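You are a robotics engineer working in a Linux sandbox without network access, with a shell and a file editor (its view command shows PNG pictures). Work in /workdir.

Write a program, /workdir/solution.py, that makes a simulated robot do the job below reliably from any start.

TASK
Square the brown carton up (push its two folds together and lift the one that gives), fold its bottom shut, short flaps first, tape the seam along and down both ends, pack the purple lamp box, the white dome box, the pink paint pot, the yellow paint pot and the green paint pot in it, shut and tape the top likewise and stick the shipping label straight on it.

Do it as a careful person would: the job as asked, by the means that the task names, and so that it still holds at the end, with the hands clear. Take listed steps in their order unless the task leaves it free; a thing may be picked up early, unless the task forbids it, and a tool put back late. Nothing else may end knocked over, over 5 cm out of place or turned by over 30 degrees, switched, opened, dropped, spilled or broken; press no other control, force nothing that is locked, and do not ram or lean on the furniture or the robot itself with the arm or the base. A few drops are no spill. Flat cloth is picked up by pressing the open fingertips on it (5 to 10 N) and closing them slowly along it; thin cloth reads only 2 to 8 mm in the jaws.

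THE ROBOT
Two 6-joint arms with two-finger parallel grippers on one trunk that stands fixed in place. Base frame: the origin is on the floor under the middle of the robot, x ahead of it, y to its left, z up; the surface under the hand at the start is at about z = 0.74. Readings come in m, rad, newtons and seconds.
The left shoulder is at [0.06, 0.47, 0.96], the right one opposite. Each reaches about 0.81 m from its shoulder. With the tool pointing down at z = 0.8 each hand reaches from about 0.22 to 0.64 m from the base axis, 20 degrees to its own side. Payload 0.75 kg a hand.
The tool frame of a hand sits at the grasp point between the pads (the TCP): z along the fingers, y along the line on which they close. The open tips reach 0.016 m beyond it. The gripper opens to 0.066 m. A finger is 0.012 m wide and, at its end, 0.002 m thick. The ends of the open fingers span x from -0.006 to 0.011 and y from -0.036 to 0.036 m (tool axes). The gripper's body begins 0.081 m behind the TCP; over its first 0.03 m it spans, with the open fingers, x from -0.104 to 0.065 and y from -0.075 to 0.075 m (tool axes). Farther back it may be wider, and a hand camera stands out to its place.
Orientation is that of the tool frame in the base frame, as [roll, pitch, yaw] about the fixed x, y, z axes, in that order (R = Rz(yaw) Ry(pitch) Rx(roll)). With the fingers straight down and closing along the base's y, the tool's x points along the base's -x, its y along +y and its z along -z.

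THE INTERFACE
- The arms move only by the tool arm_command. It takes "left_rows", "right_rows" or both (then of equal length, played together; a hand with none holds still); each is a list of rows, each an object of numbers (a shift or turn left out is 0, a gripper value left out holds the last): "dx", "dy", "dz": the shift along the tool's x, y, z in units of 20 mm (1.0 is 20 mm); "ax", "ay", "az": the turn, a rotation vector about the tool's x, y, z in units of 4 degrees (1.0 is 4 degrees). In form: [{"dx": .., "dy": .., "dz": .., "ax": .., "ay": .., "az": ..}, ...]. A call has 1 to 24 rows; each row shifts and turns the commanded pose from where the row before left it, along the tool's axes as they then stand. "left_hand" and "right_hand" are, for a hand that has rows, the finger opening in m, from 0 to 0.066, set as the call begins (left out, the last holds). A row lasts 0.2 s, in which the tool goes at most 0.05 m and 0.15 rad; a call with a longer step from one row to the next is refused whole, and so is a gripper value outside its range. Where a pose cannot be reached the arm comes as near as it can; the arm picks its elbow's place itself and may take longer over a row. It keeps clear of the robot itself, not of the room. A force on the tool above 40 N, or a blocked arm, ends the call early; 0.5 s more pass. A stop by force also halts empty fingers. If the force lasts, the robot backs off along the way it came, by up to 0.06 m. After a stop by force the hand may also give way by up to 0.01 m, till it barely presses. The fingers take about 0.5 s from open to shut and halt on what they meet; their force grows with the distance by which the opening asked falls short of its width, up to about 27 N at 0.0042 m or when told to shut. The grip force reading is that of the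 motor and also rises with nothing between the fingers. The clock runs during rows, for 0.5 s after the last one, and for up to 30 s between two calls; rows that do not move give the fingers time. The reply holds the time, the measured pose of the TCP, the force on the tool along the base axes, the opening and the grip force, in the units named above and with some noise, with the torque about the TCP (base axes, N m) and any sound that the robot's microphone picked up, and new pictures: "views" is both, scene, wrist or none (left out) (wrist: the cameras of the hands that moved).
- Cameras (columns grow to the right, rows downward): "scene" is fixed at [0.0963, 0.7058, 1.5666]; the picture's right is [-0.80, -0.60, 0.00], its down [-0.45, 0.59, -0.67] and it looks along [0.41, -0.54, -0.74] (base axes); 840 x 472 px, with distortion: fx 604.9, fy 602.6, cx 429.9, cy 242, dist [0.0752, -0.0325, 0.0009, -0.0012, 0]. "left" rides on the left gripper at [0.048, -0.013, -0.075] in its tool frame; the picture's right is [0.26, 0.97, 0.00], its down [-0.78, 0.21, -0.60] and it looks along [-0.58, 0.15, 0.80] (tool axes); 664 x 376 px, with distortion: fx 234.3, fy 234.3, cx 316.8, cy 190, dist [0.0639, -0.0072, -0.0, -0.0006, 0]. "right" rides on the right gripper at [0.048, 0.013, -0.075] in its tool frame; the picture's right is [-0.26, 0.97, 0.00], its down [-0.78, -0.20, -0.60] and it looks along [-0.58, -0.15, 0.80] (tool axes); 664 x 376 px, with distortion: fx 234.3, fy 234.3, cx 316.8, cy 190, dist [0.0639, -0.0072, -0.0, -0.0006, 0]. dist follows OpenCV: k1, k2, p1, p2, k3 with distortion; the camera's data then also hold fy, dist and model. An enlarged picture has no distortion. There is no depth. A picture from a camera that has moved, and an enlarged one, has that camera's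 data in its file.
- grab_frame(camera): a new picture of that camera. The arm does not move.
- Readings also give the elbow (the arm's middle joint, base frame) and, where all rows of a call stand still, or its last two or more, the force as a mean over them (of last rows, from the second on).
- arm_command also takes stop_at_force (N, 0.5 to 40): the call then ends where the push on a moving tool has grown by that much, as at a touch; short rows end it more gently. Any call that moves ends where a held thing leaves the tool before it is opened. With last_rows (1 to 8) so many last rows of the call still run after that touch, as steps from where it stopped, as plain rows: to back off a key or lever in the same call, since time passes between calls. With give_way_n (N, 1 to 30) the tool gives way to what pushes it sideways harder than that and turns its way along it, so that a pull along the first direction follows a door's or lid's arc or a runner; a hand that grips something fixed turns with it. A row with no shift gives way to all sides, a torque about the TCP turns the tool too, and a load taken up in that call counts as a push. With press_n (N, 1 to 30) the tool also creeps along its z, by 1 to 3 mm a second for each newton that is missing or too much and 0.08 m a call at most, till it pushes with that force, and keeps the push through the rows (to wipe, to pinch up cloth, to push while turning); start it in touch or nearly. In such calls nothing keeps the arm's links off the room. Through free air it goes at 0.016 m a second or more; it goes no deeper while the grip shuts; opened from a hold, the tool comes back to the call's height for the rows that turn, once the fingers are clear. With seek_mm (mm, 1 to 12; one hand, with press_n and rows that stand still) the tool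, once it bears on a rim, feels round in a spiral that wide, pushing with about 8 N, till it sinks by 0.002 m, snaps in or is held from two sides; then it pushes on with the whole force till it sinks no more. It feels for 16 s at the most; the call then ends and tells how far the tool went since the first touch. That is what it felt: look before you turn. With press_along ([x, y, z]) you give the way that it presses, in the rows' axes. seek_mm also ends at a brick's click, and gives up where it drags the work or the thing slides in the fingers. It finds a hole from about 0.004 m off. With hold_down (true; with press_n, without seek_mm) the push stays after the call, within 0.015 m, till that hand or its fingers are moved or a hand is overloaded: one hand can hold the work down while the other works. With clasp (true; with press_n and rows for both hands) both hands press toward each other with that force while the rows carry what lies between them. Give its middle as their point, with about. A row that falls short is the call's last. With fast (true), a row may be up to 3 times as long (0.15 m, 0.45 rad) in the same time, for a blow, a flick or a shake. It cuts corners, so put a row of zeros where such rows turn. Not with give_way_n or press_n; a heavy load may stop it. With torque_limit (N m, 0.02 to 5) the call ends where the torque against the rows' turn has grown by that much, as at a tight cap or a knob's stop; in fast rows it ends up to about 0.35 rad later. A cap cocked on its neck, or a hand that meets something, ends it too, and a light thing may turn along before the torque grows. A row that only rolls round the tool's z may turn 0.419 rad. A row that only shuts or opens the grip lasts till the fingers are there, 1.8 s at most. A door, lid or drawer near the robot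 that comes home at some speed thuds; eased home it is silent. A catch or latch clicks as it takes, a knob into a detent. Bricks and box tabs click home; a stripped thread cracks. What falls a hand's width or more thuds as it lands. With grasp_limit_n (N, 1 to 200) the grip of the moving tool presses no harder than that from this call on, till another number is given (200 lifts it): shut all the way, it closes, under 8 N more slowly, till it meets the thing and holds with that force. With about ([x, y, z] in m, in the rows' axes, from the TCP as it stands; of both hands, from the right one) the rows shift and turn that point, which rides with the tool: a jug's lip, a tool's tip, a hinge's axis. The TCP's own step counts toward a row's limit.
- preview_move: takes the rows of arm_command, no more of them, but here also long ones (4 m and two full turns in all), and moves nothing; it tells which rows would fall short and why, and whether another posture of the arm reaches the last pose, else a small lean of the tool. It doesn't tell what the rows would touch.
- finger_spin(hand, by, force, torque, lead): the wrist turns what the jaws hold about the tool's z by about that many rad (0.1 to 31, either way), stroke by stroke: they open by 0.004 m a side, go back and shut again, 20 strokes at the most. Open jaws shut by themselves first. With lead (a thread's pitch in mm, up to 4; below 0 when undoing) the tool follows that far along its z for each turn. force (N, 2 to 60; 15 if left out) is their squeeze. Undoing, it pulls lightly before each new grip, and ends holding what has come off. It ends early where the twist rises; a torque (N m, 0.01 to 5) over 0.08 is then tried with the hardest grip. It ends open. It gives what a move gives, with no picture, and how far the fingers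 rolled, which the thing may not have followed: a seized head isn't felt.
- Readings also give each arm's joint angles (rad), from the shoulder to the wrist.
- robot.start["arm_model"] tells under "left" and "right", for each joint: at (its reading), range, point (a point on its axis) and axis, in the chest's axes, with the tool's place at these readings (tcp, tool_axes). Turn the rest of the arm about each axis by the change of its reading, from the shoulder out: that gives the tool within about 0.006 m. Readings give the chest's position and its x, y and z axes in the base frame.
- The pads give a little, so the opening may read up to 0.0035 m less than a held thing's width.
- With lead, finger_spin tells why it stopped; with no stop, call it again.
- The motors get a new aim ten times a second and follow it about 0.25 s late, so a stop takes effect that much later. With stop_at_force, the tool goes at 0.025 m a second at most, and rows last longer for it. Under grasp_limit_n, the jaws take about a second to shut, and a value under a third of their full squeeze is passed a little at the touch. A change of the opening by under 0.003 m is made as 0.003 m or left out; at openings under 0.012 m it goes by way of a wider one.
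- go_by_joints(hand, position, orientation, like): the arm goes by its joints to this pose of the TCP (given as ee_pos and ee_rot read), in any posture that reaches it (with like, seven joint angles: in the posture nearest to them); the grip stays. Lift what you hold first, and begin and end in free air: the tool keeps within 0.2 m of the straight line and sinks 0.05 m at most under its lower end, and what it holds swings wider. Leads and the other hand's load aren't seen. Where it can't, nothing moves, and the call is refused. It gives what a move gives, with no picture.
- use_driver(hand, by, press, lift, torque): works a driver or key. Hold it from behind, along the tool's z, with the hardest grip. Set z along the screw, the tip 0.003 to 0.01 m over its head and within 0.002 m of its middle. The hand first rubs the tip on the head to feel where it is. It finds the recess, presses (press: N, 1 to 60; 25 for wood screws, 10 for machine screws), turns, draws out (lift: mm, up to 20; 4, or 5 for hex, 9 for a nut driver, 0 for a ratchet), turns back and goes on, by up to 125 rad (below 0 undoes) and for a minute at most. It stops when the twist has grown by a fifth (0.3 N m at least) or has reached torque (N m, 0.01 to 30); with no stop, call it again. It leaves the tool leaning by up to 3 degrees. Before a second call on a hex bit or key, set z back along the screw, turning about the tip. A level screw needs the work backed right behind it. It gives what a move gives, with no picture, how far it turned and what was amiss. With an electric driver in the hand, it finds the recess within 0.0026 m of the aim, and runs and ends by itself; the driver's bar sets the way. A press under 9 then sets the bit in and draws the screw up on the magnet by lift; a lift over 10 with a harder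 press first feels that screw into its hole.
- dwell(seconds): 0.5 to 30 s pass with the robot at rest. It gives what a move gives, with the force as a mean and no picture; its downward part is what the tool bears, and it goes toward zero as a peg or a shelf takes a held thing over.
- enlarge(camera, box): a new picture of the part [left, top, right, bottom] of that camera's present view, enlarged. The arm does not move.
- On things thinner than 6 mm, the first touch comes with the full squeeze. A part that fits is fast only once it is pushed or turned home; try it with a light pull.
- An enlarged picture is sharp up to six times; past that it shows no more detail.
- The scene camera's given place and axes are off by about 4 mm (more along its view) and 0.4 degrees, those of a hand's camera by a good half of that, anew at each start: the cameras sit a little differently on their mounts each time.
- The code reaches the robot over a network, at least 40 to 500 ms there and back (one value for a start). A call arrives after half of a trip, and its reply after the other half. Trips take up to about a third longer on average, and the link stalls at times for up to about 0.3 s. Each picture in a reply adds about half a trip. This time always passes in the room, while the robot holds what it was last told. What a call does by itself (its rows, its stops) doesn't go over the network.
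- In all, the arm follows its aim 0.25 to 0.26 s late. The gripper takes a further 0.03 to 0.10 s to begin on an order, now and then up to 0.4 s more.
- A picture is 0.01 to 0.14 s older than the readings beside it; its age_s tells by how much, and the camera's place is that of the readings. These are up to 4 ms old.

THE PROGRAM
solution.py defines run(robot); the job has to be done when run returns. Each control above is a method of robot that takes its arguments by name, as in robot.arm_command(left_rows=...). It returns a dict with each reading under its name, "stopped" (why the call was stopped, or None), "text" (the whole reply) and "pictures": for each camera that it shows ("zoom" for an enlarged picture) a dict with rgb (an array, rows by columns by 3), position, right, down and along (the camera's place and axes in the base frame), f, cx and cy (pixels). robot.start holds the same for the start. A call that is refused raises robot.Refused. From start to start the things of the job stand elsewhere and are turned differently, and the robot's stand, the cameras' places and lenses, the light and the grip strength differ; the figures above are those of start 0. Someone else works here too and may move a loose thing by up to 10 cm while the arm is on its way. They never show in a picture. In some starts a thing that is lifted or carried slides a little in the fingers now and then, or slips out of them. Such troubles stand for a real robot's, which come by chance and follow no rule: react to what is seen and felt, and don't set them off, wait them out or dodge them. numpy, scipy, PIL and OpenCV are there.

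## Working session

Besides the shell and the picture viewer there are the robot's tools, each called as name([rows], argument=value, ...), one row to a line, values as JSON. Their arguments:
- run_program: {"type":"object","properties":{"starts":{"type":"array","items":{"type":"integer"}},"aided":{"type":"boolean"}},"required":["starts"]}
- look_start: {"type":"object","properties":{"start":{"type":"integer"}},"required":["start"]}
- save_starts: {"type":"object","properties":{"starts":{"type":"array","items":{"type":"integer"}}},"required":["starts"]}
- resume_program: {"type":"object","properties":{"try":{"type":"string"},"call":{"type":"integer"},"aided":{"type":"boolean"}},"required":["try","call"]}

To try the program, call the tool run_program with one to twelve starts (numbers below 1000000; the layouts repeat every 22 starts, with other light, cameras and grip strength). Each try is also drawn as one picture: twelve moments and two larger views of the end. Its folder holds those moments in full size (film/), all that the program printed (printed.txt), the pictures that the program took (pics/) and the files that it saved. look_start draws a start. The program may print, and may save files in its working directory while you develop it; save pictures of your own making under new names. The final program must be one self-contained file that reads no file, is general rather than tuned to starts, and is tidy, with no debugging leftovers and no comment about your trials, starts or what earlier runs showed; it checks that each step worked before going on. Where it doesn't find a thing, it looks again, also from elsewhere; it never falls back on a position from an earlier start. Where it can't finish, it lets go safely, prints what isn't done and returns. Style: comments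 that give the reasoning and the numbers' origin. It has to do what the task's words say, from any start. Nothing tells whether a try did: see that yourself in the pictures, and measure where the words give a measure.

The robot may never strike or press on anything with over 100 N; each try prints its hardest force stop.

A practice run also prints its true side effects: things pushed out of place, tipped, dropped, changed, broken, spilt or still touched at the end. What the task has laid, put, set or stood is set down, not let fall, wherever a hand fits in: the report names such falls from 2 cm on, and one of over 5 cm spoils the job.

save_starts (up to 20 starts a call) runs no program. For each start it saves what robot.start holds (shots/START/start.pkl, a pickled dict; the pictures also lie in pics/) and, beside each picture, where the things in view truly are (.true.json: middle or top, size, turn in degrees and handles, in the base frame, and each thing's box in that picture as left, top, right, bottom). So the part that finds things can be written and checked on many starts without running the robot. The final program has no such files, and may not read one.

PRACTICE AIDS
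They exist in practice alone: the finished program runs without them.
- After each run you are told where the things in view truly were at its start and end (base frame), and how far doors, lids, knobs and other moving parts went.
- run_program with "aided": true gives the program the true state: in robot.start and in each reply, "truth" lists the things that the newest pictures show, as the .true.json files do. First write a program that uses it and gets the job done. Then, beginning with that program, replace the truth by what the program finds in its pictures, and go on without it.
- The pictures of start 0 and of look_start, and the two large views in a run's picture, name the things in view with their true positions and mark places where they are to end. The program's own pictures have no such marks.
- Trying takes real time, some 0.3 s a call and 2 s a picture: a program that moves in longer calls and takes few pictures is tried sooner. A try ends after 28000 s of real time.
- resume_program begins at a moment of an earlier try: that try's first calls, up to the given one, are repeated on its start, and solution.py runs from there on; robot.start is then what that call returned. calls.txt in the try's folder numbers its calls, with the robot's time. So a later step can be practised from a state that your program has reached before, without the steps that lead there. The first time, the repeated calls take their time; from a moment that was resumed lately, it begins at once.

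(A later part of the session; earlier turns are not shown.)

```bash
cd /workdir; cat src/i_square.py src/j_turn.py
```

```text
# ----------------------------------------------------------------- squaring
# The flat carton stands open by only 2 degrees, which leaves a push on its folds a lever of
# 3.5 mm, and that only if each fingertip bears with an edge, level with the crease, and the finger
# leans away above it. The left fold's crease is 4 mm over the table, the right one's 10 mm.

TOE, HEEL = vec(-0.0023, 0, 0.016), vec(0.0092, 0, 0.016)     # the corners of the shut fingertips
PAD = vec(0.0035, -OPEN / 2, 0.016)                           # the edge of one open finger's pad
OVERBENT = 135                    # the creases' stop; they keep all but about 42 degrees of a bend that is held


def on_folds(carton, angle, share):
    """The carton's frame and both tools' poses once it stands open by this angle.

    The left fold makes `share` of the way by which the two folds come together."""
    a = np.radians(angle)
    frame = carton.pose * Pose(np.multiply.outer(share, X) * WIDE * (max(np.cos(a), 0) - max(np.cos(np.radians(carton.opened)), 0)))
    # With its heel on the table the left tip's toe meets the crease; it leans further to keep off the rising wall.
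    left = np.radians(np.interp(angle, (FLAT, 21, 65, 90), (24, 27, 38, 48)))
    R = axes_zx((-np.sin(left), -np.cos(left), 0), X)
    toe = vec(LONG / 2 + BOARD * np.sin(a), (HEEL - TOE)[0] * np.sin(left) - BOARD, 0)
    right = np.radians(np.interp(angle, (FLAT, 60, 88, 100), (20, 44, 44, 35)))
    S = axes_zy((np.sin(right), -np.cos(right), 0), X)
    crease = vec(-LONG / 2 - WIDE * np.cos(a), WIDE * np.sin(a), 0)
    return frame, frame * Pose(toe - R @ TOE, R), frame * Pose(crease - S @ PAD, S)


class Squaring(Carrying):

    def plan_squaring(self, reluctance):
        """The carton's frame on its way to a place with room, the left fold's share, and each arm's track.

        reluctance is the price of sliding it at all."""
        carton, fixed = self.carton, self.obstacles("left", ("carton", *ITEMS), other_arm=False)[1:]
        shifts, turns = (np.arange(-8, 9) * 0.015, np.arange(-4, 5) * 7.0) if carton.opened < 15 else ([0.0], [0.0])
        dx, dy, yaw, share = grid(shifts, shifts, turns, [0.1, 0.4, 0.7, 1.0])
        ways = stack([carton.pose.turned(Z, yaw * t, carton.middle.p).shifted(np.c_[dx, dy, 0 * dx] * t) for t in np.linspace(0, 1, 5)])
        slid = Carton(ways[:, -1], carton.opened)
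        tube = on_folds(slid, 90, share)[0]
        middle = tube(Y * WIDE / 2)
        # Standing it up is easiest from about 0.48 m straight ahead.
        price = (((middle[:, 0] - 0.48) / 0.05) ** 2 + (middle[:, 1] / 0.07) ** 2 + (tube.R[:, 0, 0] / 0.4) ** 2
                 + 5 * np.hypot(dx, dy) + np.abs(yaw) / 50 + reluctance * np.any([dx, dy, yaw], 0))
        price[middle[:, 0] < self.edge + 0.1] = np.inf
        angles = np.maximum((0, 35, 65, 90, OVERBENT), carton.opened)
        stages = [on_folds(slid, angle, share) for angle in angles]

        def carton_gaps(poses, angle):
            local = Shape.of(Carton(Pose(), angle).slabs())
            return Shape(poses[:, None](local.p), poses.R[:, None] @ local.R, local.half).gaps(Shape.of(fixed), 0.02)
        # It may lie against a neighbour at first, but must not come any nearer to one.
        sliding = [carton_gaps(ways[:, step], carton.opened) for step in range(5)]
        price += crowding(np.min(sliding, 0), min(sliding[0][0], 0.01) - 0.002, min(sliding[0][0], 0.015))
        price += crowding(np.min([carton_gaps(stage[0], angle) for stage, angle in zip(stages[2:], angles[2:])], 0), 0.002, 0.015)
        tracks = {}
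        for k, (hand, opening, count) in enumerate((("left", 0, 4), ("right", OPEN, 5)), 1):
            ready = stages[0][k].shifted(-SENSE[hand] * 0.012 * stages[0][0].R[..., 0])
            gaps = self.gaps(hand, fixed, opening)
            tracks[hand], price = all_tracks(self.arms[hand], stack([ready.shifted(Z * 0.06), ready] + [stage[k] for stage in stages[1:count]]),
                                             lambda q, step: crowding(gaps(q), 0.005, 0.02), price)
        best = np.argmin(price)
        if not np.isfinite(price[best]):
            raise Trouble("there is no room to square the carton")
        log("squaring", dx[best], dy[best], yaw[best], share[best], price[best])
        return ways[best], share[best], {hand: track[best] for hand, track in tracks.items()}

    def plan_slide(self, way):
        """Tracks with which both hands, pressed on the flat carton over its lowest wall, lead it along a way."""
        tracks, room = {}, self.obstacles("left", ("carton", *ITEMS), other_arm=False)
        for hand, spot in (("left", (0.07, 0.0057, 0)), ("right", (-0.09, 0.0099, 0))):
            R = leanings(40, 10, 30)
            R = R[SENSE[hand] * R[:, :, 2] @ way.R[0, :, 0] > 0.15]
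            steps = [way[k] * way[0].inv() * touching(way[0](spot), -Z, R) for k in range(len(way.p))]
            steps = [steps[0].shifted(Z * 0.05)] + steps + [steps[-1].shifted(Z * 0.05)]
            gaps = [self.gaps(hand, room + (self.sweep("left", tracks["left"][k], 0) if tracks else []), 0, tips=4) for k in range(len(steps))]
            tracks[hand] = best_track(self.arms[hand], stack(steps), lambda q, k: crowding(gaps[k](q)), 3 * (1 + R[:, 2, 2]))[1]
        return tracks

    def slide_flat(self, way):
        tracks = self.plan_slide(way)
        for hand in HANDS:
            self.go(hand, tracks[hand][0], 0.0)
        self.confirm_carton()
        # The fingertips grip card far better than card grips the table.
        pressed = [[self.arms[hand].pressing(q, -7 * Z) for q in tracks[hand][1:-1]] for hand in HANDS]
        self.move(*([tracks[hand][1], track[0]] for hand, track in zip(HANDS, pressed)), speed=0.05, hold=1)
        self.move(*(track[1:] for track in pressed), speed=0.05, spin=12, hold=1)
        # The soft arms leave it some degrees short, so they go on by what is seen to be left.
        self.carton = Carton(way[-1], self.carton.opened)
        self.see_carton()
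        rest = way[-1] * self.carton.pose.inv()
        log("rest", way[-1].gap(self.carton.pose))
        self.move(*(arm.pressing(arm.solve(rest * forward(hand, tracks[hand][-2])), -7 * Z) for hand, arm in self.arms.items()),
                  speed=0.05, spin=12, hold=1)
        self.move(*(self.at(hand).shifted(Z * 0.05) for hand in HANDS), speed=0.08)
        self.carton = Carton(way[-1], self.carton.opened)
        self.see_carton()
        log("rest", way[-1].gap(self.carton.pose))

    def bear(self, stops, hands=HANDS, **options):
        """Lead the fingertips through stops: the carton's angle, the squeeze between its folds
        (below zero: how many mm they stand off), and the right tip's push down along its wall."""
        ways = {hand: [] for hand in hands}
        for angle, squeeze, down in stops:
            frame, left, right = on_folds(self.carton, angle, self.share)
            line = unit(left(TOE) - right(PAD))
            wall = frame.R @ turn(Z, -angle) @ X
            if len(hands) == 1:
                line = frame.R @ turn(Z, 90 - angle) @ X
            push, off = max(squeeze, 0) * line, min(squeeze, 0) * line / 1000
            for hand, pose, force, point in (("left", left.shifted(-off * [1, 1, 0]), -push * [1, 1, 0] - 2 * Z, TOE),
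                                             ("right", right.shifted(off), push + down * wall, PAD)):
                if hand in hands:
                    arm = self.arms[hand]
                    ways[hand].append(arm.pressing(arm.solve(pose.shifted(Z * self.level[hand]), (ways[hand] or [arm.q])[-1]), force, point))
        self.move(**ways, **{"speed": 0.05, "spin": 20, "hold": 1, **options})
        return np.linalg.norm(self.at("left")(TOE) - self.at("right")(PAD))

    def feel_table(self, ready):
        """Each arm's error in height, from a touch of the table. Near its shoulder an arm is stiff, hence the small steps."""
        lowest, depths = {"left": HEEL, "right": PAD}, dict.fromkeys(HANDS, 0.0)
        level = {hand: ready[hand].shifted(Z * (TABLE - ready[hand](lowest[hand])[2])) for hand in HANDS}
        self.move(*(level[hand].shifted(Z * 0.006) for hand in HANDS), speed=0.06)
        for _ in range(5):
            self.move(*(level[hand].shifted(-Z * depths[hand]) for hand in HANDS), speed=0.03, hold=1)
            errors = {hand: self.at(hand)(lowest[hand])[2] - TABLE for hand in HANDS}
            log("feel", {hand: (round(depths[hand] * 1000, 1), round(errors[hand] * 1000, 1), self.reply[hand + "_force"]) for hand in HANDS})
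            free = [hand for hand in HANDS if errors[hand] + depths[hand] < 0.0022]
            if not free:
                break
            depths.update({hand: max(depths[hand] + 0.001, 0.003 - errors[hand]) for hand in free})
        return errors

    def meet_folds(self, tracks, above):
        """Bring the fingertips to the folds, the right one `above` its crease."""
        ready, flat = {hand: forward(hand, track[1]) for hand, track in tracks.items()}, self.carton.opened
        self.level = self.feel_table(ready)
        self.level["right"] += above
        wanted = ready["right"](PAD)[2] + self.level["right"]
        for again in range(4):
            if again:
                self.level["right"] -= 0.6 * error
                self.bear([(flat, -10, 0)])
            # Coming from below each time, the joints' friction errs alike each time.
            self.move(right=ready["right"].shifted(Z * (self.level["right"] - 0.004)), speed=0.05)
            self.bear([(flat, -10, 0), (flat, 4, 0)], speed=0.025)
            error = self.at("right")(PAD)[2] - wanted - 0.0003
            log("height", round(error * 1000, 2), self.at("left")(TOE)[2] - self.level["left"], self.reply["left_force"])
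            if abs(error) < 0.001:
                break

    def break_open(self, tracks):
        """Push the folds together and lift the right one till it gives."""
        start = self.carton.opened
        for above, force in ((0, 24), (0.001, 26), (-0.001, 26), (0.002, 27), (0, 28)):
            self.meet_folds(tracks, above)
            flat = self.bear([(start, 15, 0)], speed=0.025)
            log("flat", flat, self.reply["left_force"])
            if abs(flat - LONG - WIDE) > 0.012:
                raise Trouble("a fingertip missed its fold")
            self.bear([(start, force, 0), (8, force, 0)], speed=0.025, hold=2)
            self.note("lifted")
            # If it gave, its folds have come 6.6 mm nearer at 21 degrees; if not, it has only tilted.
            nearer = flat - self.bear([(14, force - 4, 0), (21, 15, 0)], speed=0.04)
            log("nearer", nearer)
            self.note("21")
            if 0.0035 < nearer < 0.012:
                return
            self.bear([(14, 12, 0), (start, 10, 0), (start, -12, 0)])
            if nearer > 0.012:
                break
        raise Trouble("the carton does not open")

    def open_up(self, share, tracks):
        """Raise the carton to square and beyond, and hold it there till its creases have set."""
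        self.share, self.level, start = share, dict.fromkeys(HANDS, 0.0), self.carton.opened
        for hand, opening in zip(HANDS, (0.0, OPEN)):
            self.go(hand, tracks[hand][0], opening)
        self.confirm_carton()
        if start < 15:
            self.break_open(tracks)
        else:
            self.bear([(start, -12, 0)])
        for angles in np.array_split(np.linspace(max(start, 28), 90, 10), 3):
            stops = [(a, np.interp(a, (21, 65), (14, 7)), np.interp(a, (65, 90), (0, 12))) for a in angles]
            try:
                self.bear(stops, speed=0.04)
            except Trouble:           # the left tip has caught on the table
                self.level["left"] += 0.001
                self.bear(stops[-1:], speed=0.03)
            self.level["left"] += 0.0005
        self.carton = Carton(on_folds(self.carton, 90, share)[0], 90.0)
        self.note("90")
        # Pressed down along its wall, the carton stays put with the right hand alone.
        self.bear([(90, 3, 15)], ["right"])
        self.move(left=self.at("left") * Pose(-Z * 0.07), speed=0.08)
        self.park("left")
        self.bear([(a, 3.5, np.interp(a, (90, 100, 120), (15, 11, 5))) for a in np.linspace(95, OVERBENT + 1, 9)], ["right"])
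        self.note("135")
        self.call("dwell", seconds=18)
        # The tip leaves the fold while that still presses on it, or it would drag it too far back.
        self.bear([(128, 0, 4), (118, 0, 2), (108, 0, 0)], ["right"])
        self.note("108")
        self.move(right=self.at("right").shifted(Z * 0.04 - 0.03 * self.carton.pose.R[:, 0]), speed=0.05)
        self.park("right")

    def square(self):
        for reluctance in (1, 5, 15, 50):
            way, share, tracks = self.plan_squaring(reluctance)
            sliding = max(way[0].gap(way[-1])) > 1e-6
            sweep = [slab for k in range(len(way.p)) for slab in Carton(way[k]).slabs()]
            sweep += Carton(on_folds(Carton(way[-1], self.carton.opened), OVERBENT, share)[0], OVERBENT).slabs() + WORK_SPACE
            for hand, opening in zip(HANDS, (0, OPEN)):
                sweep += self.sweep(hand, np.r_[tracks[hand], self.plan_slide(way)[hand]] if sliding else tracks[hand], opening)
            self.clear(sweep)
            self.save("cleared")
            if not sliding:
                break
            self.slide_flat(way)
        else:
            raise Trouble("the carton does not slide")
        self.save("flat")
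        try:
            self.open_up(share, tracks)
        finally:
            self.carton.opened = max(self.carton.opened, 8)        # no longer known to be flat
        self.see_carton()
        if self.carton.opened < 86:
            raise Trouble("the carton sprang back too far")


# ------------------------------------------------------- turning the carton

class Turning(Squaring):

    def station(self, end):
        """The carton as it stands to be worked on, that end up: slantwise, which keeps both wrists off their stops."""
        y, yaw = (-0.03, 132) if end < 0 else (-0.01, 138)
        return upright_carton(max(0.39, self.edge + 0.1), y, np.radians(yaw), end)

    def press_on(self, hand, face, places, opening, force, clear_of, height, carton, loose=False):
        """Press a hand on the best of these places of a level face; if open, it straddles the face's x axis."""
        arm = self.arms[hand]
        lean, roll = grid(np.arange(-50, 51, 10), [0, 180])
        R = face.R @ (turn(Y, lean) @ DOWN @ turn(Z, roll) if opening else leanings(40, 10, 30))
        place, which = grid(np.arange(len(places)), np.arange(len(R)))
        poses = touching(face(np.array(places)[place]), -Z, R[which], opening)
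        to_carton = self.gaps(hand, carton.slabs(), opening, tips=3)
        to_rest = self.gaps(hand, self.obstacles(hand, ["carton"], other_arm=False) + clear_of, opening)
        i, (above, on), cost = best_track(arm, stack([poses.shifted(Z * height), poses]),
                                          lambda q, k: crowding(to_rest(q)) + crowding(to_carton(q), 0, 0.004),
                                          4 * (1 + poses.R[:, 2, 2]) + 0.2 * place)
        log("hold", cost, places[place[i]], face.R.T @ poses.R[i][:, 2], on)
        self.go(hand, above, opening)
        if loose:
            self.confirm_carton()
        self.move(**{hand: forward(hand, on)}, speed=0.05)
        self.move(**{hand: arm.pressing(on, -Z * force)}, speed=0.03, hold=1)
        self.carton = carton
        log("pressed", hand, np.round((self.at(hand).p - forward(hand, on).p) * 1000, 1))
        if abs(self.at(hand).p[2] - forward(hand, on).p[2]) > 0.015:
            raise Trouble(f"the {hand} hand did not come to rest on the carton")

    def hold_down(self, hand, places, opening, force, clear_of, height, loose=True):
        """Hold the upper flaps shut."""
        shut = self.carton.folded({(wall, self.carton.end_up): 90 for wall in WALLS})
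        self.press_on(hand, self.carton.deck, places, opening, force, clear_of, height, shut, loose)

    def let_go(self, hand):
        """Lift a hand straight off what it presses on."""
        self.move(**{hand: self.at(hand).shifted(Z * 0.03)}, speed=0.05)

    @staticmethod
    def turning_way(carton, goal, haste, count=13):
        """Poses of the carton's middle as it is turned over its long axis and swung to the goal."""
        a, b = carton.middle, goal.middle
        swing = np.degrees(np.arctan2(np.cross(a.R[:, 0], b.R[:, 0])[2], a.R[:, 0] @ b.R[:, 0]))
        pitch = np.degrees(rotvec(a.R.T @ turn(Z, -swing) @ b.R)[0])
        corners = a.inv()(np.concatenate([slab.corners() for slab in carton.slabs()]))
        # An open tube shears shut if its long axis dips by a few degrees; the other way it stays square.
        raised = 0 if carton.shut else 8
        way = []
        for t in np.linspace(0, 1, count):
            R = turn(Z, swing * t ** haste) @ a.R @ turn(X, pitch * t)
            R = turn(np.cross(R[:, 0], Z), raised * np.sin(np.pi * t)) @ R
            p = a.p + (b.p - a.p) * t
            way.append(Pose((p[0], p[1], TABLE + 0.02 - (corners @ R[2]).min()), R))
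        return [a] + way + [b]

    def plan_turn(self, hand, carton, flap, grips, ready, price, goal, opening, pushed=()):
        """The cost and a hand's track, by the best of these grips on a flap, to turn the carton to the goal."""
        held, off = (carton.middle.inv() * carton.flap(*flap)[0] * poses for poses in (grips, ready))
        room = self.obstacles(hand, ["carton"], other_arm=False)
        on_way = self.gaps(hand, room, opening)
        before, after = (self.gaps(hand, room + [s for s in c.slabs() if s.name not in (flap, *pushed)], opening)
                         for c in (carton, goal))
        found = [(np.inf, None)]
        for haste in (1, 0.5, 2):
            way = self.turning_way(carton, goal, haste)
            sweep = Shape.of(*[placed(pose * carton.middle.inv(), carton.slabs()) for pose in way])
            gap = sweep.gaps(Shape.of(room[1:])).min()
            steps = [carton.middle * off] + [pose * held for pose in way] + [goal.middle * off]
            gaps = [before] * 2 + [on_way] * (len(steps) - 4) + [after] * 2
            try:
                i, track, cost = best_track(self.arms[hand], stack(steps), lambda q, k: crowding(gaps[k](q)), price + crowding(gap))
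                found.append((cost, track))
                log("  turn", hand, flap, round(cost, 2), haste, grips[i].p, grips[i].R[:, 2])
            except Trouble:
                pass
        return min(found, key=lambda f: f[0])

    def pinches(self, hand):
        """The 4 mm board reads about 2.4 mm in the jaws."""
        if not 0.001 < self.opening(hand) < 0.012:
            raise Trouble(f"the {hand} hand has no hold of the flap")

    def turn_carton(self, hand, track, goal):
        """Carry the pinched carton along a track and set it down."""
        arm, poses = self.arms[hand], [forward(hand, q) for q in track]
        self.note("pinched")
        self.pinches(hand)
        arm.weight = (1.5, poses[1].inv()(self.carton.middle.p))
        self.move(**{hand: poses[2:-2]}, speed=0.1, spin=25)
        self.note("turned")
        log("pinch", self.opening(hand))
        arm.weight = (0.0, TIP)
        self.pinches(hand)
        self.move(**{hand: poses[-2].shifted(-0.001 * Z)}, speed=0.04)
        self.note("down")
        self.carton = goal

    def plan_stand(self, carton, end):
        """The best way to pinch the lying carton's upper flap and stand it at the station, that end up."""
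        wall, goal = max(LONG_WALLS, key=lambda name: carton.wall(name)[0].p[2]), self.station(end)
        along, slant, roll = grid([-0.03, -0.015, 0, 0.015, 0.03], np.arange(-60, 61, 10), [0, 180])
        grips = tip_at(np.outer(along, X) + Z * (FLAP - 0.028), turn(Y, slant) @ DOWN @ turn(Z, roll))
        price = 20 * np.abs(along) + (slant / 60) ** 2
        return min([(*self.plan_turn(hand, carton, (wall, end), grips, grips.shifted(Z * 0.05), price, goal, 0.04), hand, goal) for hand in HANDS],
                   key=lambda f: f[0])

    def stand_up(self, end):
        if self.carton.stands and self.carton.end_up == end:
            return
        if self.carton.opened < 85 and not self.carton.shut:
            self.square()
        cost, track, hand, goal = self.plan_stand(self.carton, end)
        log("stand", hand, cost)
        if track is None:
            raise Trouble("there is no room to stand the carton up")
        self.go(hand, track[0], 0.04)
        self.confirm_carton()
        self.move(**{hand: forward(hand, track[1])}, speed=0.08)
        self.grip(hand, 0.0)
        self.turn_carton(hand, track, goal)
        self.grip(hand, 0.04)
        self.move(**{hand: forward(hand, track[-1])}, speed=0.1)

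    def plan_lay(self):
        """The best way to pinch a long flap of the upturned carton by its side edge and lay the carton on its side."""
        carton, found = self.carton, []
        depth, radius, slant, roll = grid([0.018, 0.024], [0.04, 0.048, 0.056], np.arange(15, 36, 4), [0, 180])
        for hand in HANDS:
            beside = max(SHORT_WALLS, key=lambda name: -SENSE[hand] * carton.wall(name)[0].p[1])
            for wall in LONG_WALLS:
                flap, half = carton.folded({(wall, 1): 0}).flap(wall, 1)
                side = np.sign(flap.inv()(carton.wall(beside)[0].p)[0])
                grips = tip_at(np.c_[side * (half - depth), 0 * depth, radius], turn(Y, -side * (90 - slant)) @ turn(Z, roll))
                lying = axes_zy(flap.R[:, 1] * [-1, -1, 0], -Z) @ flap.R.T @ carton.pose.R
                for x, swing in zip(*grid(carton.middle.p[0] + vec(0.03, 0.08), [-40, -20, 0, 20, 40])):
                    middle = Pose((x, -0.01, TABLE + WIDE / 2 + BOARD), turn(Z, swing) @ lying)
                    goal = Carton(middle * carton.middle.inv() * carton.pose, carton.opened, carton.flaps)
                    cost, track = self.plan_turn(hand, carton, (wall, 1), grips, grips * Pose(-Z * 0.048),
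                                                 3 - 40 * depth - 30 * radius, goal, 0.026, [(beside, 1)])
                    if track is not None:
                        found.append((cost + self.plan_stand(goal, 1)[0], track, hand, goal))
                        log("lay", hand, wall, x, swing, round(cost, 2), round(found[-1][0], 2))
        if not found:
            raise Trouble("there is no room to lay the carton down")
        return min(found, key=lambda f: f[0])

    def lay_down(self):
        if not self.carton.stands:
            return
        cost, track, hand, goal = self.plan_lay()
        log("lay down", hand, cost)
        other = OTHER[hand]
        self.go(hand, track[0], 0.026)
        self.hold_down(other, [(x, 0, 0) for x in (0, -0.03, 0.03)], 0.0, 20, self.sweep(hand, track[:2], 0.026), 0.04)
        self.move(**{hand: forward(hand, track[1])}, speed=0.04)
        self.note("in")
        self.grip(hand, 0.0)
        self.let_go(other)
        self.park(other)
        self.turn_carton(hand, track, goal)
        # The short flap wedges the inner finger, which would drag the carton along as it draws out.
        wall = max((goal.wall(name)[0] for name in LONG_WALLS), key=lambda frame: frame.p[2])
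        face = wall * Pose(-Y * BOARD / 2, turn(X, 90))
        self.press_on(other, face, [(x, 0, 0) for x in (0, -0.04, 0.04)], 0.0, 12, self.sweep(hand, track[-2:], 0.026), 0.04, goal)
        self.grip(hand, 0.012)
        self.move(**{hand: forward(hand, track[-1])}, speed=0.06)
        self.let_go(other)
```

```bash
cd /workdir; cat src/k_flaps.py src/l_tape.py
```

```text
# ---------------------------------------------------------------- the flaps

class Folding(Turning):

    def flap_track(self, hand, wall, opposite, angles, radius, opening):
        """Joint angles with which the fingertips push a flap through these angles; open ones both bear on it at first."""
        end, sense, stages = self.carton.end_up, np.sign(angles[-1] - angles[0]), []
        inward = self.carton.wall(wall)[0].R[:, 1]
        other_half = Slab(Pose(self.carton.deck.p + inward * 0.2 + Z * 0.1, axes_zy(Z, inward)), (0.15, 0.2, 0.25))
        room, to_other = self.obstacles(hand, ["carton"], other_arm=False), self.gaps(hand, [other_half], opening)
        entry = [(angles[0], 0.03, 0.015)] if sense > 0 else [(angles[0], 0.018, 0.05), (angles[0], 0.018, 0)]
        for angle, off, up in entry + [(angle, 0, 0) for angle in angles]:
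            carton = self.carton.folded({(wall, end): angle, (opposite, end): angle})
            frame, _ = carton.flap(wall, end)
            # Where the tips cannot get at the flap's face, the fingers' flank may push its edge.
            flank = angle < -10 if sense > 0 else angle > -40
            push, R = sense * frame.R[:, 1], carton.deck.R @ leanings()
            if opening and angle < 50:
                skew, lean, roll = grid([-15, 0, 15], np.arange(-60, 61, 5) + angle, [-90, 90])
                R = frame.R @ turn(Y, skew) @ turn(X, lean) @ DOWN @ turn(Z, roll)
            R = R[R[..., 2] @ push > (-0.3 if flank else 0.35)]
            slabs = carton.slabs()
            own = [slab for slab in slabs if slab.name in ((wall, end), (wall, 0))]
            to_own = self.gaps(hand, own, opening, tips=2)
            to_rest = self.gaps(hand, room + [slab for slab in slabs if slab not in own], opening)
            least = (0.004 if up else -0.002) if off else -0.016 if flank else -0.0025
            stages.append((touching(frame((0, -sense * (BOARD / 2 + off), radius + up)), push, R, opening), 0.5 * (1 - R[..., 2] @ push),
                           lambda q, a=to_own, b=to_rest, least=least:
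                           crowding(a(q), least, max(least, -0.003) + 0.006) / 4 + crowding(b(q), 0.003)
                           + crowding(to_other(q), 0.008, 0.016)))
        track, cost = best_chain(self.arms[hand], stages)
        log("flap", hand, wall, round(cost, 2), [np.round(self.carton.deck.R.T @ forward(hand, q).R[:, 2], 1).tolist() for q in track])
        return track

    def push_flaps(self, walls, angles, radius, rest, force=0.0, openings=(0.0, 0.0)):
        """Fold two facing flaps together, so that their pushes cancel, and let their creases set."""
        end, sense = self.carton.end_up, np.sign(angles[-1] - angles[0])
        walls = dict(zip(HANDS, sorted(walls, key=lambda name: -self.carton.wall(name)[0].p[1])))
        tracks = {hand: self.flap_track(hand, walls[hand], walls[OTHER[hand]], angles, radius, opening) for hand, opening in zip(HANDS, openings)}
        for hand, opening in zip(HANDS, openings):
            self.go(hand, tracks[hand][0], opening)
        self.confirm_carton()
        poses = {hand: [forward(hand, q) for q in track] for hand, track in tracks.items()}
        self.move(poses["left"][1:], poses["right"][1:], speed=0.06, spin=25)
        # The creases hold the soft arms back, so these lean on harder till the tips are there.
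        pushes = {hand: sense * self.carton.folded({(wall, end): angles[-1]}).flap(wall, end)[0].R[:, 1] for hand, wall in walls.items()}
        forces = dict.fromkeys(HANDS, 0.0)
        for _ in range(4):
            lags = {hand: (poses[hand][-1](TIP) - self.at(hand)(TIP)) @ pushes[hand] for hand in HANDS}
            log("lags", np.round([lag * 1000 for lag in lags.values()], 1), np.round(list(forces.values()), 1))
            if max(lags.values()) < 0.002 or max(forces.values()) >= force:
                break
            forces = {hand: np.clip(forces[hand] + lags[hand] * 600, 0, force) for hand in HANDS}
            self.move(*(self.arms[hand].pressing(tracks[hand][-1], forces[hand] * pushes[hand]) for hand in HANDS), speed=0.03, hold=1)
        self.note("pushed")
        self.call("dwell", seconds=15)
        # The hands go back the same way until the flaps have left them, and then up.
        back = [i - len(angles) for i, angle in enumerate(angles) if sense * (angle - rest) > -30][::-1][1:]
        self.move(*([poses[hand][i] for i in back] + [poses[hand][back[-1]].shifted(Z * 0.04)] for hand in HANDS), speed=0.06, spin=25)
        self.carton = self.carton.folded({(wall, end): rest for wall in walls.values()})
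        # A crease alone leaves the tips 5 to 9 mm short, and less than 2 mm once they lean on it.
        if max(lags.values()) > (0.008 if force else 0.015):
            raise Trouble("a flap does not give")

    def long_flaps(self):
        return [self.carton.flaps[wall, self.carton.end_up] for wall in LONG_WALLS]

    def splay(self):
        """Bend the long flaps outward, since a hand does not fit between them."""
        if max(self.long_flaps()) > -30:
            # The fingers are open, for between two single tips the light carton would swing round.
            self.push_flaps(LONG_WALLS, (0, -20, -40, -60, -78), 0.062, -44, openings=(OPEN, OPEN))
            self.look_round()
        if max(self.long_flaps()) > -30:
            raise Trouble("a long flap still stands up")

    def fold_short_flaps(self):
        # Between two single tips an open tube may shear shut, so for that the left fingers are spread.
        self.push_flaps(SHORT_WALLS, (-5, 20, 45, 70, 90, 110, 125, 140, 150), 0.05, 90, 14, (0.0 if self.carton.shut else 0.04, 0.0))

    def fold_long_flaps(self):
        splayed = min(self.long_flaps())
        self.push_flaps(LONG_WALLS, (*np.arange(splayed - 5, -14, 15), -5, 20, 45, 70, 97), 0.06, 53)


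# ------------------------------------------------------------------- taping

# Parts of the gun's outline that the right camera sees while holding it: the handle's end and sides and
# the hub's rim, each with the width over which it is sampled, and its weight.
HUB = circle(35, 9.3, 26, 35.5, np.arange(110, 251, 8))
GUN_MARKS = [(np.array([(-0.151, y, 0.016, -1, 0, 0, 0) for y in np.linspace(-0.024, -0.011, 6)]), 0.004, 1),
             (np.array([(x, y, 0.014, 0, k, 0, 0) for x in (-0.14, -0.12, -0.1) for y, k in ((-0.0285, -1), (-0.006, 1))]), 0.002, 0.5),
             (HUB, 0.0015, 1)]
RIM = vec(0.140, -0.062, -0.029)         # where the roller's rim meets the table as the gun is rolled up
START = (-0.158, -0.026, -157, 0, 0)


class Taping(Folding):

    def gun_on_deck(self, x, z, pitch):
        """The gun's pose with its roller's axis at x, z of the deck and its nose `pitch` degrees up."""
        R = turn(Y, pitch) @ np.c_[-X, Z, Y]
        return self.carton.deck * Pose(np.stack(np.broadcast_arrays(x, 0 * x, z), -1) - R @ ROLLER, R)

    def gun_track(self, stops, q):
        """Joint angles that lead the roller from stop to stop, and the push at each."""
        stops, track = np.array(stops, float), []
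        fine = np.concatenate([stops[:1]] + [
            np.linspace(a, b, int(np.max(np.abs(b - a)[:3] / (0.012, 0.012, 5))) + 2)[1:] for a, b in zip(stops, stops[1:])])
        for x, z, pitch in fine[:, :3]:
            q = self.right.solve(self.gun_on_deck(x, z, pitch) * self.gun_held.inv(), q)
            track.append(q)
        return np.array(track), fine[:, 3:] @ self.carton.deck.R.T[[0, 2]]

    def gun_sweep(self, stops, q):
        return self.sweep("right", self.gun_track(stops, q)[0][::-3], 0.022, placed(self.gun_held, GUN))

    def pry(self):
        """How many degrees the gun is levered round between the pads, which forces them apart. They are 12.5 mm wide."""
        opening = self.opening("right")
        self.handle_width = min(self.handle_width, opening)
        angle = np.degrees(np.arccos(self.handle_width / np.hypot(opening, 0.0125)) - np.arctan2(0.0125, opening))
        return angle if angle > 2.5 else 0.0

    def roll(self, stops, speed=0.03):
        """Lead the roller on through stops. Tells where it then is on the deck."""
        track, pushes = self.gun_track([self.stop] + stops, self.right.q)
        self.heard, self.stop = "", stops[-1]
        self.move(right=[self.right.pressing(q, push, self.gun_held(ROLLER)) for q, push in zip(track, pushes)][1:],
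                  speed=speed, spin=15, hold=1)
        roll(self, np.round(self.stop, 3))
        self.holds("right", "gun")
        # The near wall levers the gun's nose down in the jaws; the top and the far wall lever it up.
        if any(self.stop[3:]):
            self.levered = -1 if self.stop[3] < 0 else 1
        self.hold_gun(self.gun_seat * Pose().turned(Z, self.levered * self.pry(), GUN_PINCH))
        return (self.carton.deck.inv() * self.at("right") * self.gun_held)(ROLLER)

    def hold_gun(self, pose):
        self.gun_held = pose
        self.right.load, self.right.weight = placed(pose, GUN), (4.3, pose((0.015, -0.003, -0.002)))

    def see_gun(self):
        """Find how the gun has drooped and slid in the jaws, by its red hub and the far end of its handle."""
        self.holds("right", "gun")
        view = self.look("right")
        droop, slide, aside, sense = grid(np.arange(-12, 48), np.arange(-7, 8) * 0.002, np.arange(-2, 3) * 0.0015, [-1, 1])
        seats = GUN_GRIP.inv() * Pose(np.outer(slide, X)).turned(Y, droop, GUN_PINCH)
        poses = seats * Pose().turned(Z, sense * self.pry(), GUN_PINCH)
        image, seen = likeness(view, "gun"), self.at("right") * poses * Pose(np.outer(aside, Y))
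        fits = sum(weight * contrast(view, [image], outline, seen, width) for outline, width, weight in GUN_MARKS)
        best = fits.argmax()
        log("see gun", round(fits[best], 2), droop[best], slide[best], aside[best], sense[best] * self.pry())
        # A true fit scores about 2, a false one up to 0.7.
        if fits[best] > 0.9:
            self.gun_seat, self.levered = seats[best], sense[best]
            self.hold_gun(poses[best])
        self.held("right", "gun", "seen")

    def plan_gun(self, gun):
        """The posture over the lying gun, and the hand's poses on it and as it is rolled up on edge.

        Lifted flat, the gun would twist in all but the strongest grip; so its roller stays on the table meanwhile."""
        # The wrist stays bent upward, as in taping. For that the forearm's roll has to be off its stop, so the fingers come aslant.
        slant, swing = grid(np.arange(0, 21), [0, -0.15, -0.3, -0.45, -0.6])
        # The shoulder cannot lift the gun further out than 0.55 m, so it is drawn in meanwhile.
        draw, grip = np.clip(np.linalg.norm((gun.p - SHOULDER["right"])[:2]) - 0.5, 0, 0.08), self.gun_held.inv()
        on = gun * Pose().turned(X, slant, GUN_PINCH) * grip
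        rolled = [gun * Pose(np.outer((angle / 70) ** 2, -X * draw)) * Pose().turned(X, angle, RIM).turned(Y, angle ** 2 / 330, RIM)
                  .turned(Z, swing * (angle - slant), RIM) * grip for angle in np.maximum(slant, np.c_[[0, 25, 40, 55, 70]])]
        steps, room = stack([on * Pose(-Z * 0.08), on, *rolled, rolled[-1].shifted(Z * 0.05)]), self.obstacles("right", ["gun"])[1:]
        bare, laden = (self.gaps("right", room, 0.04, load) for load in ((), placed(self.gun_held, GUN)))
        i, track, cost = best_track(
            self.right, steps, lambda q, k: np.where(q[:, 4] < 0, crowding(bare(q)) + (k > 2 and crowding(laden(q), -0.01)), np.inf), slant - swing)
        log("gun", slant[i], swing[i], round(cost, 1), track[1], track[-1])
        return track, [steps[i, k] for k in range(1, len(track))]

    def take_gun(self):
        arm, planned, self.gun_held = self.right, self.things["gun"], GUN_GRIP.inv()
        track, way = self.plan_gun(planned)
        self.go("right", track[0], 0.05)
        take = self.see_thing("gun", "right") * way[0]
        # The fingers come down well behind the roll, and from there its hub shows just how far to go on.
        back = planned.R @ (-0.008 * X)
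        self.move(right=[take.shifted(back) * Pose(-Z * 0.05), take.shifted(back)], speed=0.08)
        self.settle("right")
        view, shifts = self.look("right"), np.stack(grid(np.arange(-16, 17) * 0.0005, np.arange(-8, 9) * 0.001, [0]), -1)
        fits = contrast(view, [likeness(view, "gun")], HUB, self.things["gun"] * Pose(shifts), 0.001)
        log("hub", fits.max(), shifts[fits.argmax()])
        if fits.max() < 0.25:
            raise Trouble("the gun was moved")
        gun = self.things["gun"] * Pose(shifts[fits.argmax()])
        way = [gun * planned.inv() * pose for pose in way]
        self.move(right=way[0], speed=0.03)
        self.settle("right")
        self.grip("right", 0.0)
        self.move(right=way[1], speed=0.02)
        self.holds("right", "gun")
        self.held("right", "gun", "gripped")
        self.taken = (self.things.pop("gun"), track[0], track[1])
        if not self.gun_home or (self.gun_home.gap(gun)[0] > 0.04 and "gun" not in self.fallen):
            self.gun_home = gun
        arm.carried, arm.trim = "gun", np.zeros(6)
        self.gun_seat, self.levered, self.handle_width = self.gun_held, -1, 0.0222
        self.hold_gun(self.gun_seat)
        self.move(right=way[2:], speed=0.06, spin=25)

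    def put_gun_back(self):
        arm = self.right
        self.see_gun()
        track, way = self.plan_gun(self.gun_home)
        self.go("right", track[-1])
        self.holds("right", "gun")
        self.move(right=way[-2:0:-1], speed=0.06, spin=25)
        self.held("right", "gun", "down")
        arm.unload()
        self.things["gun"], self.gun_held = self.gun_home, GUN_GRIP.inv()
        self.move(right=way[0], speed=0.02, widths={"right": self.opening("right") + 0.008})
        self.grip("right", 0.05)
        self.move(right=way[0] * Pose(-Z * 0.07), speed=0.08)

    def start_strip(self):
        """Press the roller on the far wall till the tape is heard to run off. Tells the wall's place and the push."""
        self.stop = START
        self.save("pre")
        self.roll([START])
        for k, force in enumerate((5, 7, 9, 11)):
            x = self.roll([(-0.136, -0.026 + 0.002 * k + dz, -157, force, 0) for dz in (0, 0.004)])[0]
            if "rip" in self.heard:
                return np.clip(x, -0.142, -0.13), force
        self.roll([START])
        raise Trouble("the tape does not take")

    def run_tape(self, stops, speed=0.03):
        """Roll on with the tape stuck down. It tears where the roller goes far without pressing it on."""
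        place = self.roll(stops, speed)
        if "snap" in self.heard:
            raise Trouble("the tape tore")
        return place

    def lay_tail(self, z):
        """Take the roller round the near corner and down the wall. Tells the place that it was last aimed at."""
        # It has to come at the wall below the corner, or it rides up over it.
        high = self.run_tape([(0.128, z + 0.002, -62, 0, 0), (0.146, 0.008, -42, 0, 0), (0.148, -0.014, -27, 0, 0)])[2] + 0.014
        x, z = 0.139, -0.014 - np.clip(high, -0.006, 0.015)
        self.save("air")
        # The hand has to stay above the platform, so the wall has a long lever on the gun, and a weak grip gives way.
        # It grows firmer as it does so: the hand turns on after the gun until the push holds.
        for _ in range(9):
            before = x, self.pry()
            x = np.clip(self.run_tape([(x, z, -27, -6, 0)])[0], 0.126, 0.155)
            if abs(x - before[0]) < 0.003 and self.pry() - before[1] < 1.5:
                break
        self.run_tape([(x, z - 0.016, -27, -6, 0)])
        self.run_tape([(x, -0.046, -27, -6, 0)])
        return x, -0.046

    def cut_strip(self, x, z):
        """Tip the gun forward on the near wall till its blade is heard to part the tape."""
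        for force in (3.5, 6):
            for pitch in (44, 52, 58, 64):
                a = np.radians(pitch)
                self.roll([(x + max(0, 0.025 * np.sin(a) - 0.011 * np.cos(a) - 0.012), z, -pitch, -force, 0)])
                if "snap" in self.heard:
                    self.roll([(x + 0.035, z + 0.01, -pitch, 0, 0)])
                    return
            self.roll([(x, z, -27, -6, 0)])
        raise Trouble("the tape was not cut")

    def lay_strip(self):
        """Lay one strip from down the far end, along the seam, to down the near end, and cut it."""
        middle = (-0.03, 0.012, -90, 0, 0)
        first = [START, (-0.136, -0.007, -157, 0, 0), (-0.124, 0.02, -130, 0, 0), (-0.105, 0.012, -105, 0, 0), middle]
        second = [middle, (0.116, 0.012, -76, 0, 0), (0.146, 0.008, -42, 0, 0),
                  (0.136, -0.014, -27, 0, 0), (0.136, -0.046, -27, 0, 0), (0.15, -0.046, -60, 0, 0)]
        q = min(postures("right", self.gun_on_deck(np.array(START[0]), *START[1:3]) * GUN_GRIP), key=lambda q: q[4])
        self.hold_down("left", [(x, 0, 0) for x in (0.05, 0.065, 0.08, 0.095)], OPEN, 18, self.gun_sweep(first, q), 0.075)
        self.note("hold")
        self.take_gun()
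        self.go("right", self.gun_track([START], q)[0][0])
        self.see_gun()
        if self.gun_seat.gap(GUN_GRIP.inv())[1] > 10:
            raise Trouble("the gun has twisted in the jaws")
        self.move(right=self.gun_track(first + second, q)[0][0], speed=0.05)
        x, force = self.start_strip()
        self.run_tape([(x, -0.007, -157, force, 0), (x, 0.008, -145, 5, 0)])
        self.run_tape([(x + 0.012, 0.021, -128, 0, 0), (x + 0.028, 0.019, -108, 0, 0)])
        z = np.clip(self.run_tape([(x + 0.034, 0.012, -98, 0, -10)])[2], 0.008, 0.014)
        self.run_tape([(-0.06, z, -90, 0, -10), (-0.03, z, -90, 0, -10)], 0.04)
        # The strip holds the flaps by now, so the left hand can step aside and only keep the carton from sliding.
        self.let_go("left")
        self.hold_down("left", [(x, y, 0) for x in (0.02, 0.05, 0.08) for y in (-0.052, -0.064)], 0.0, 16,
                       self.gun_sweep(second, self.right.q), 0.03, loose=False)
        self.note("hold2")
        self.save("hop")
        self.run_tape([(0.03, z, -86, 0, -10), (0.07, z, -82, 0, -10)], 0.04)
        self.run_tape([(0.116, z, -76, 0, -9)], 0.04)
        self.cut_strip(*self.lay_tail(z))
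        self.move(right=self.right.aim.shifted(Z * 0.07), speed=0.08)
        self.let_go("left")
        self.park("left")
        self.put_gun_back()

    def tape(self):
        flaps = [(wall, self.carton.end_up) for wall in LONG_WALLS]
        try:
            self.lay_strip()
        except Trouble:
            self.carton = self.carton.folded(dict.fromkeys(flaps, 53))
            raise
        self.carton = self.carton.folded(dict.fromkeys(flaps, 80))            # to be seen
        self.park("right")
        self.see_carton()
        if min(self.long_flaps()) < 72:
            raise Trouble("the tape does not hold the flaps")
        self.carton = self.carton.folded(dict.fromkeys(flaps, 90))
        self.carton.opened = SQUARE
```

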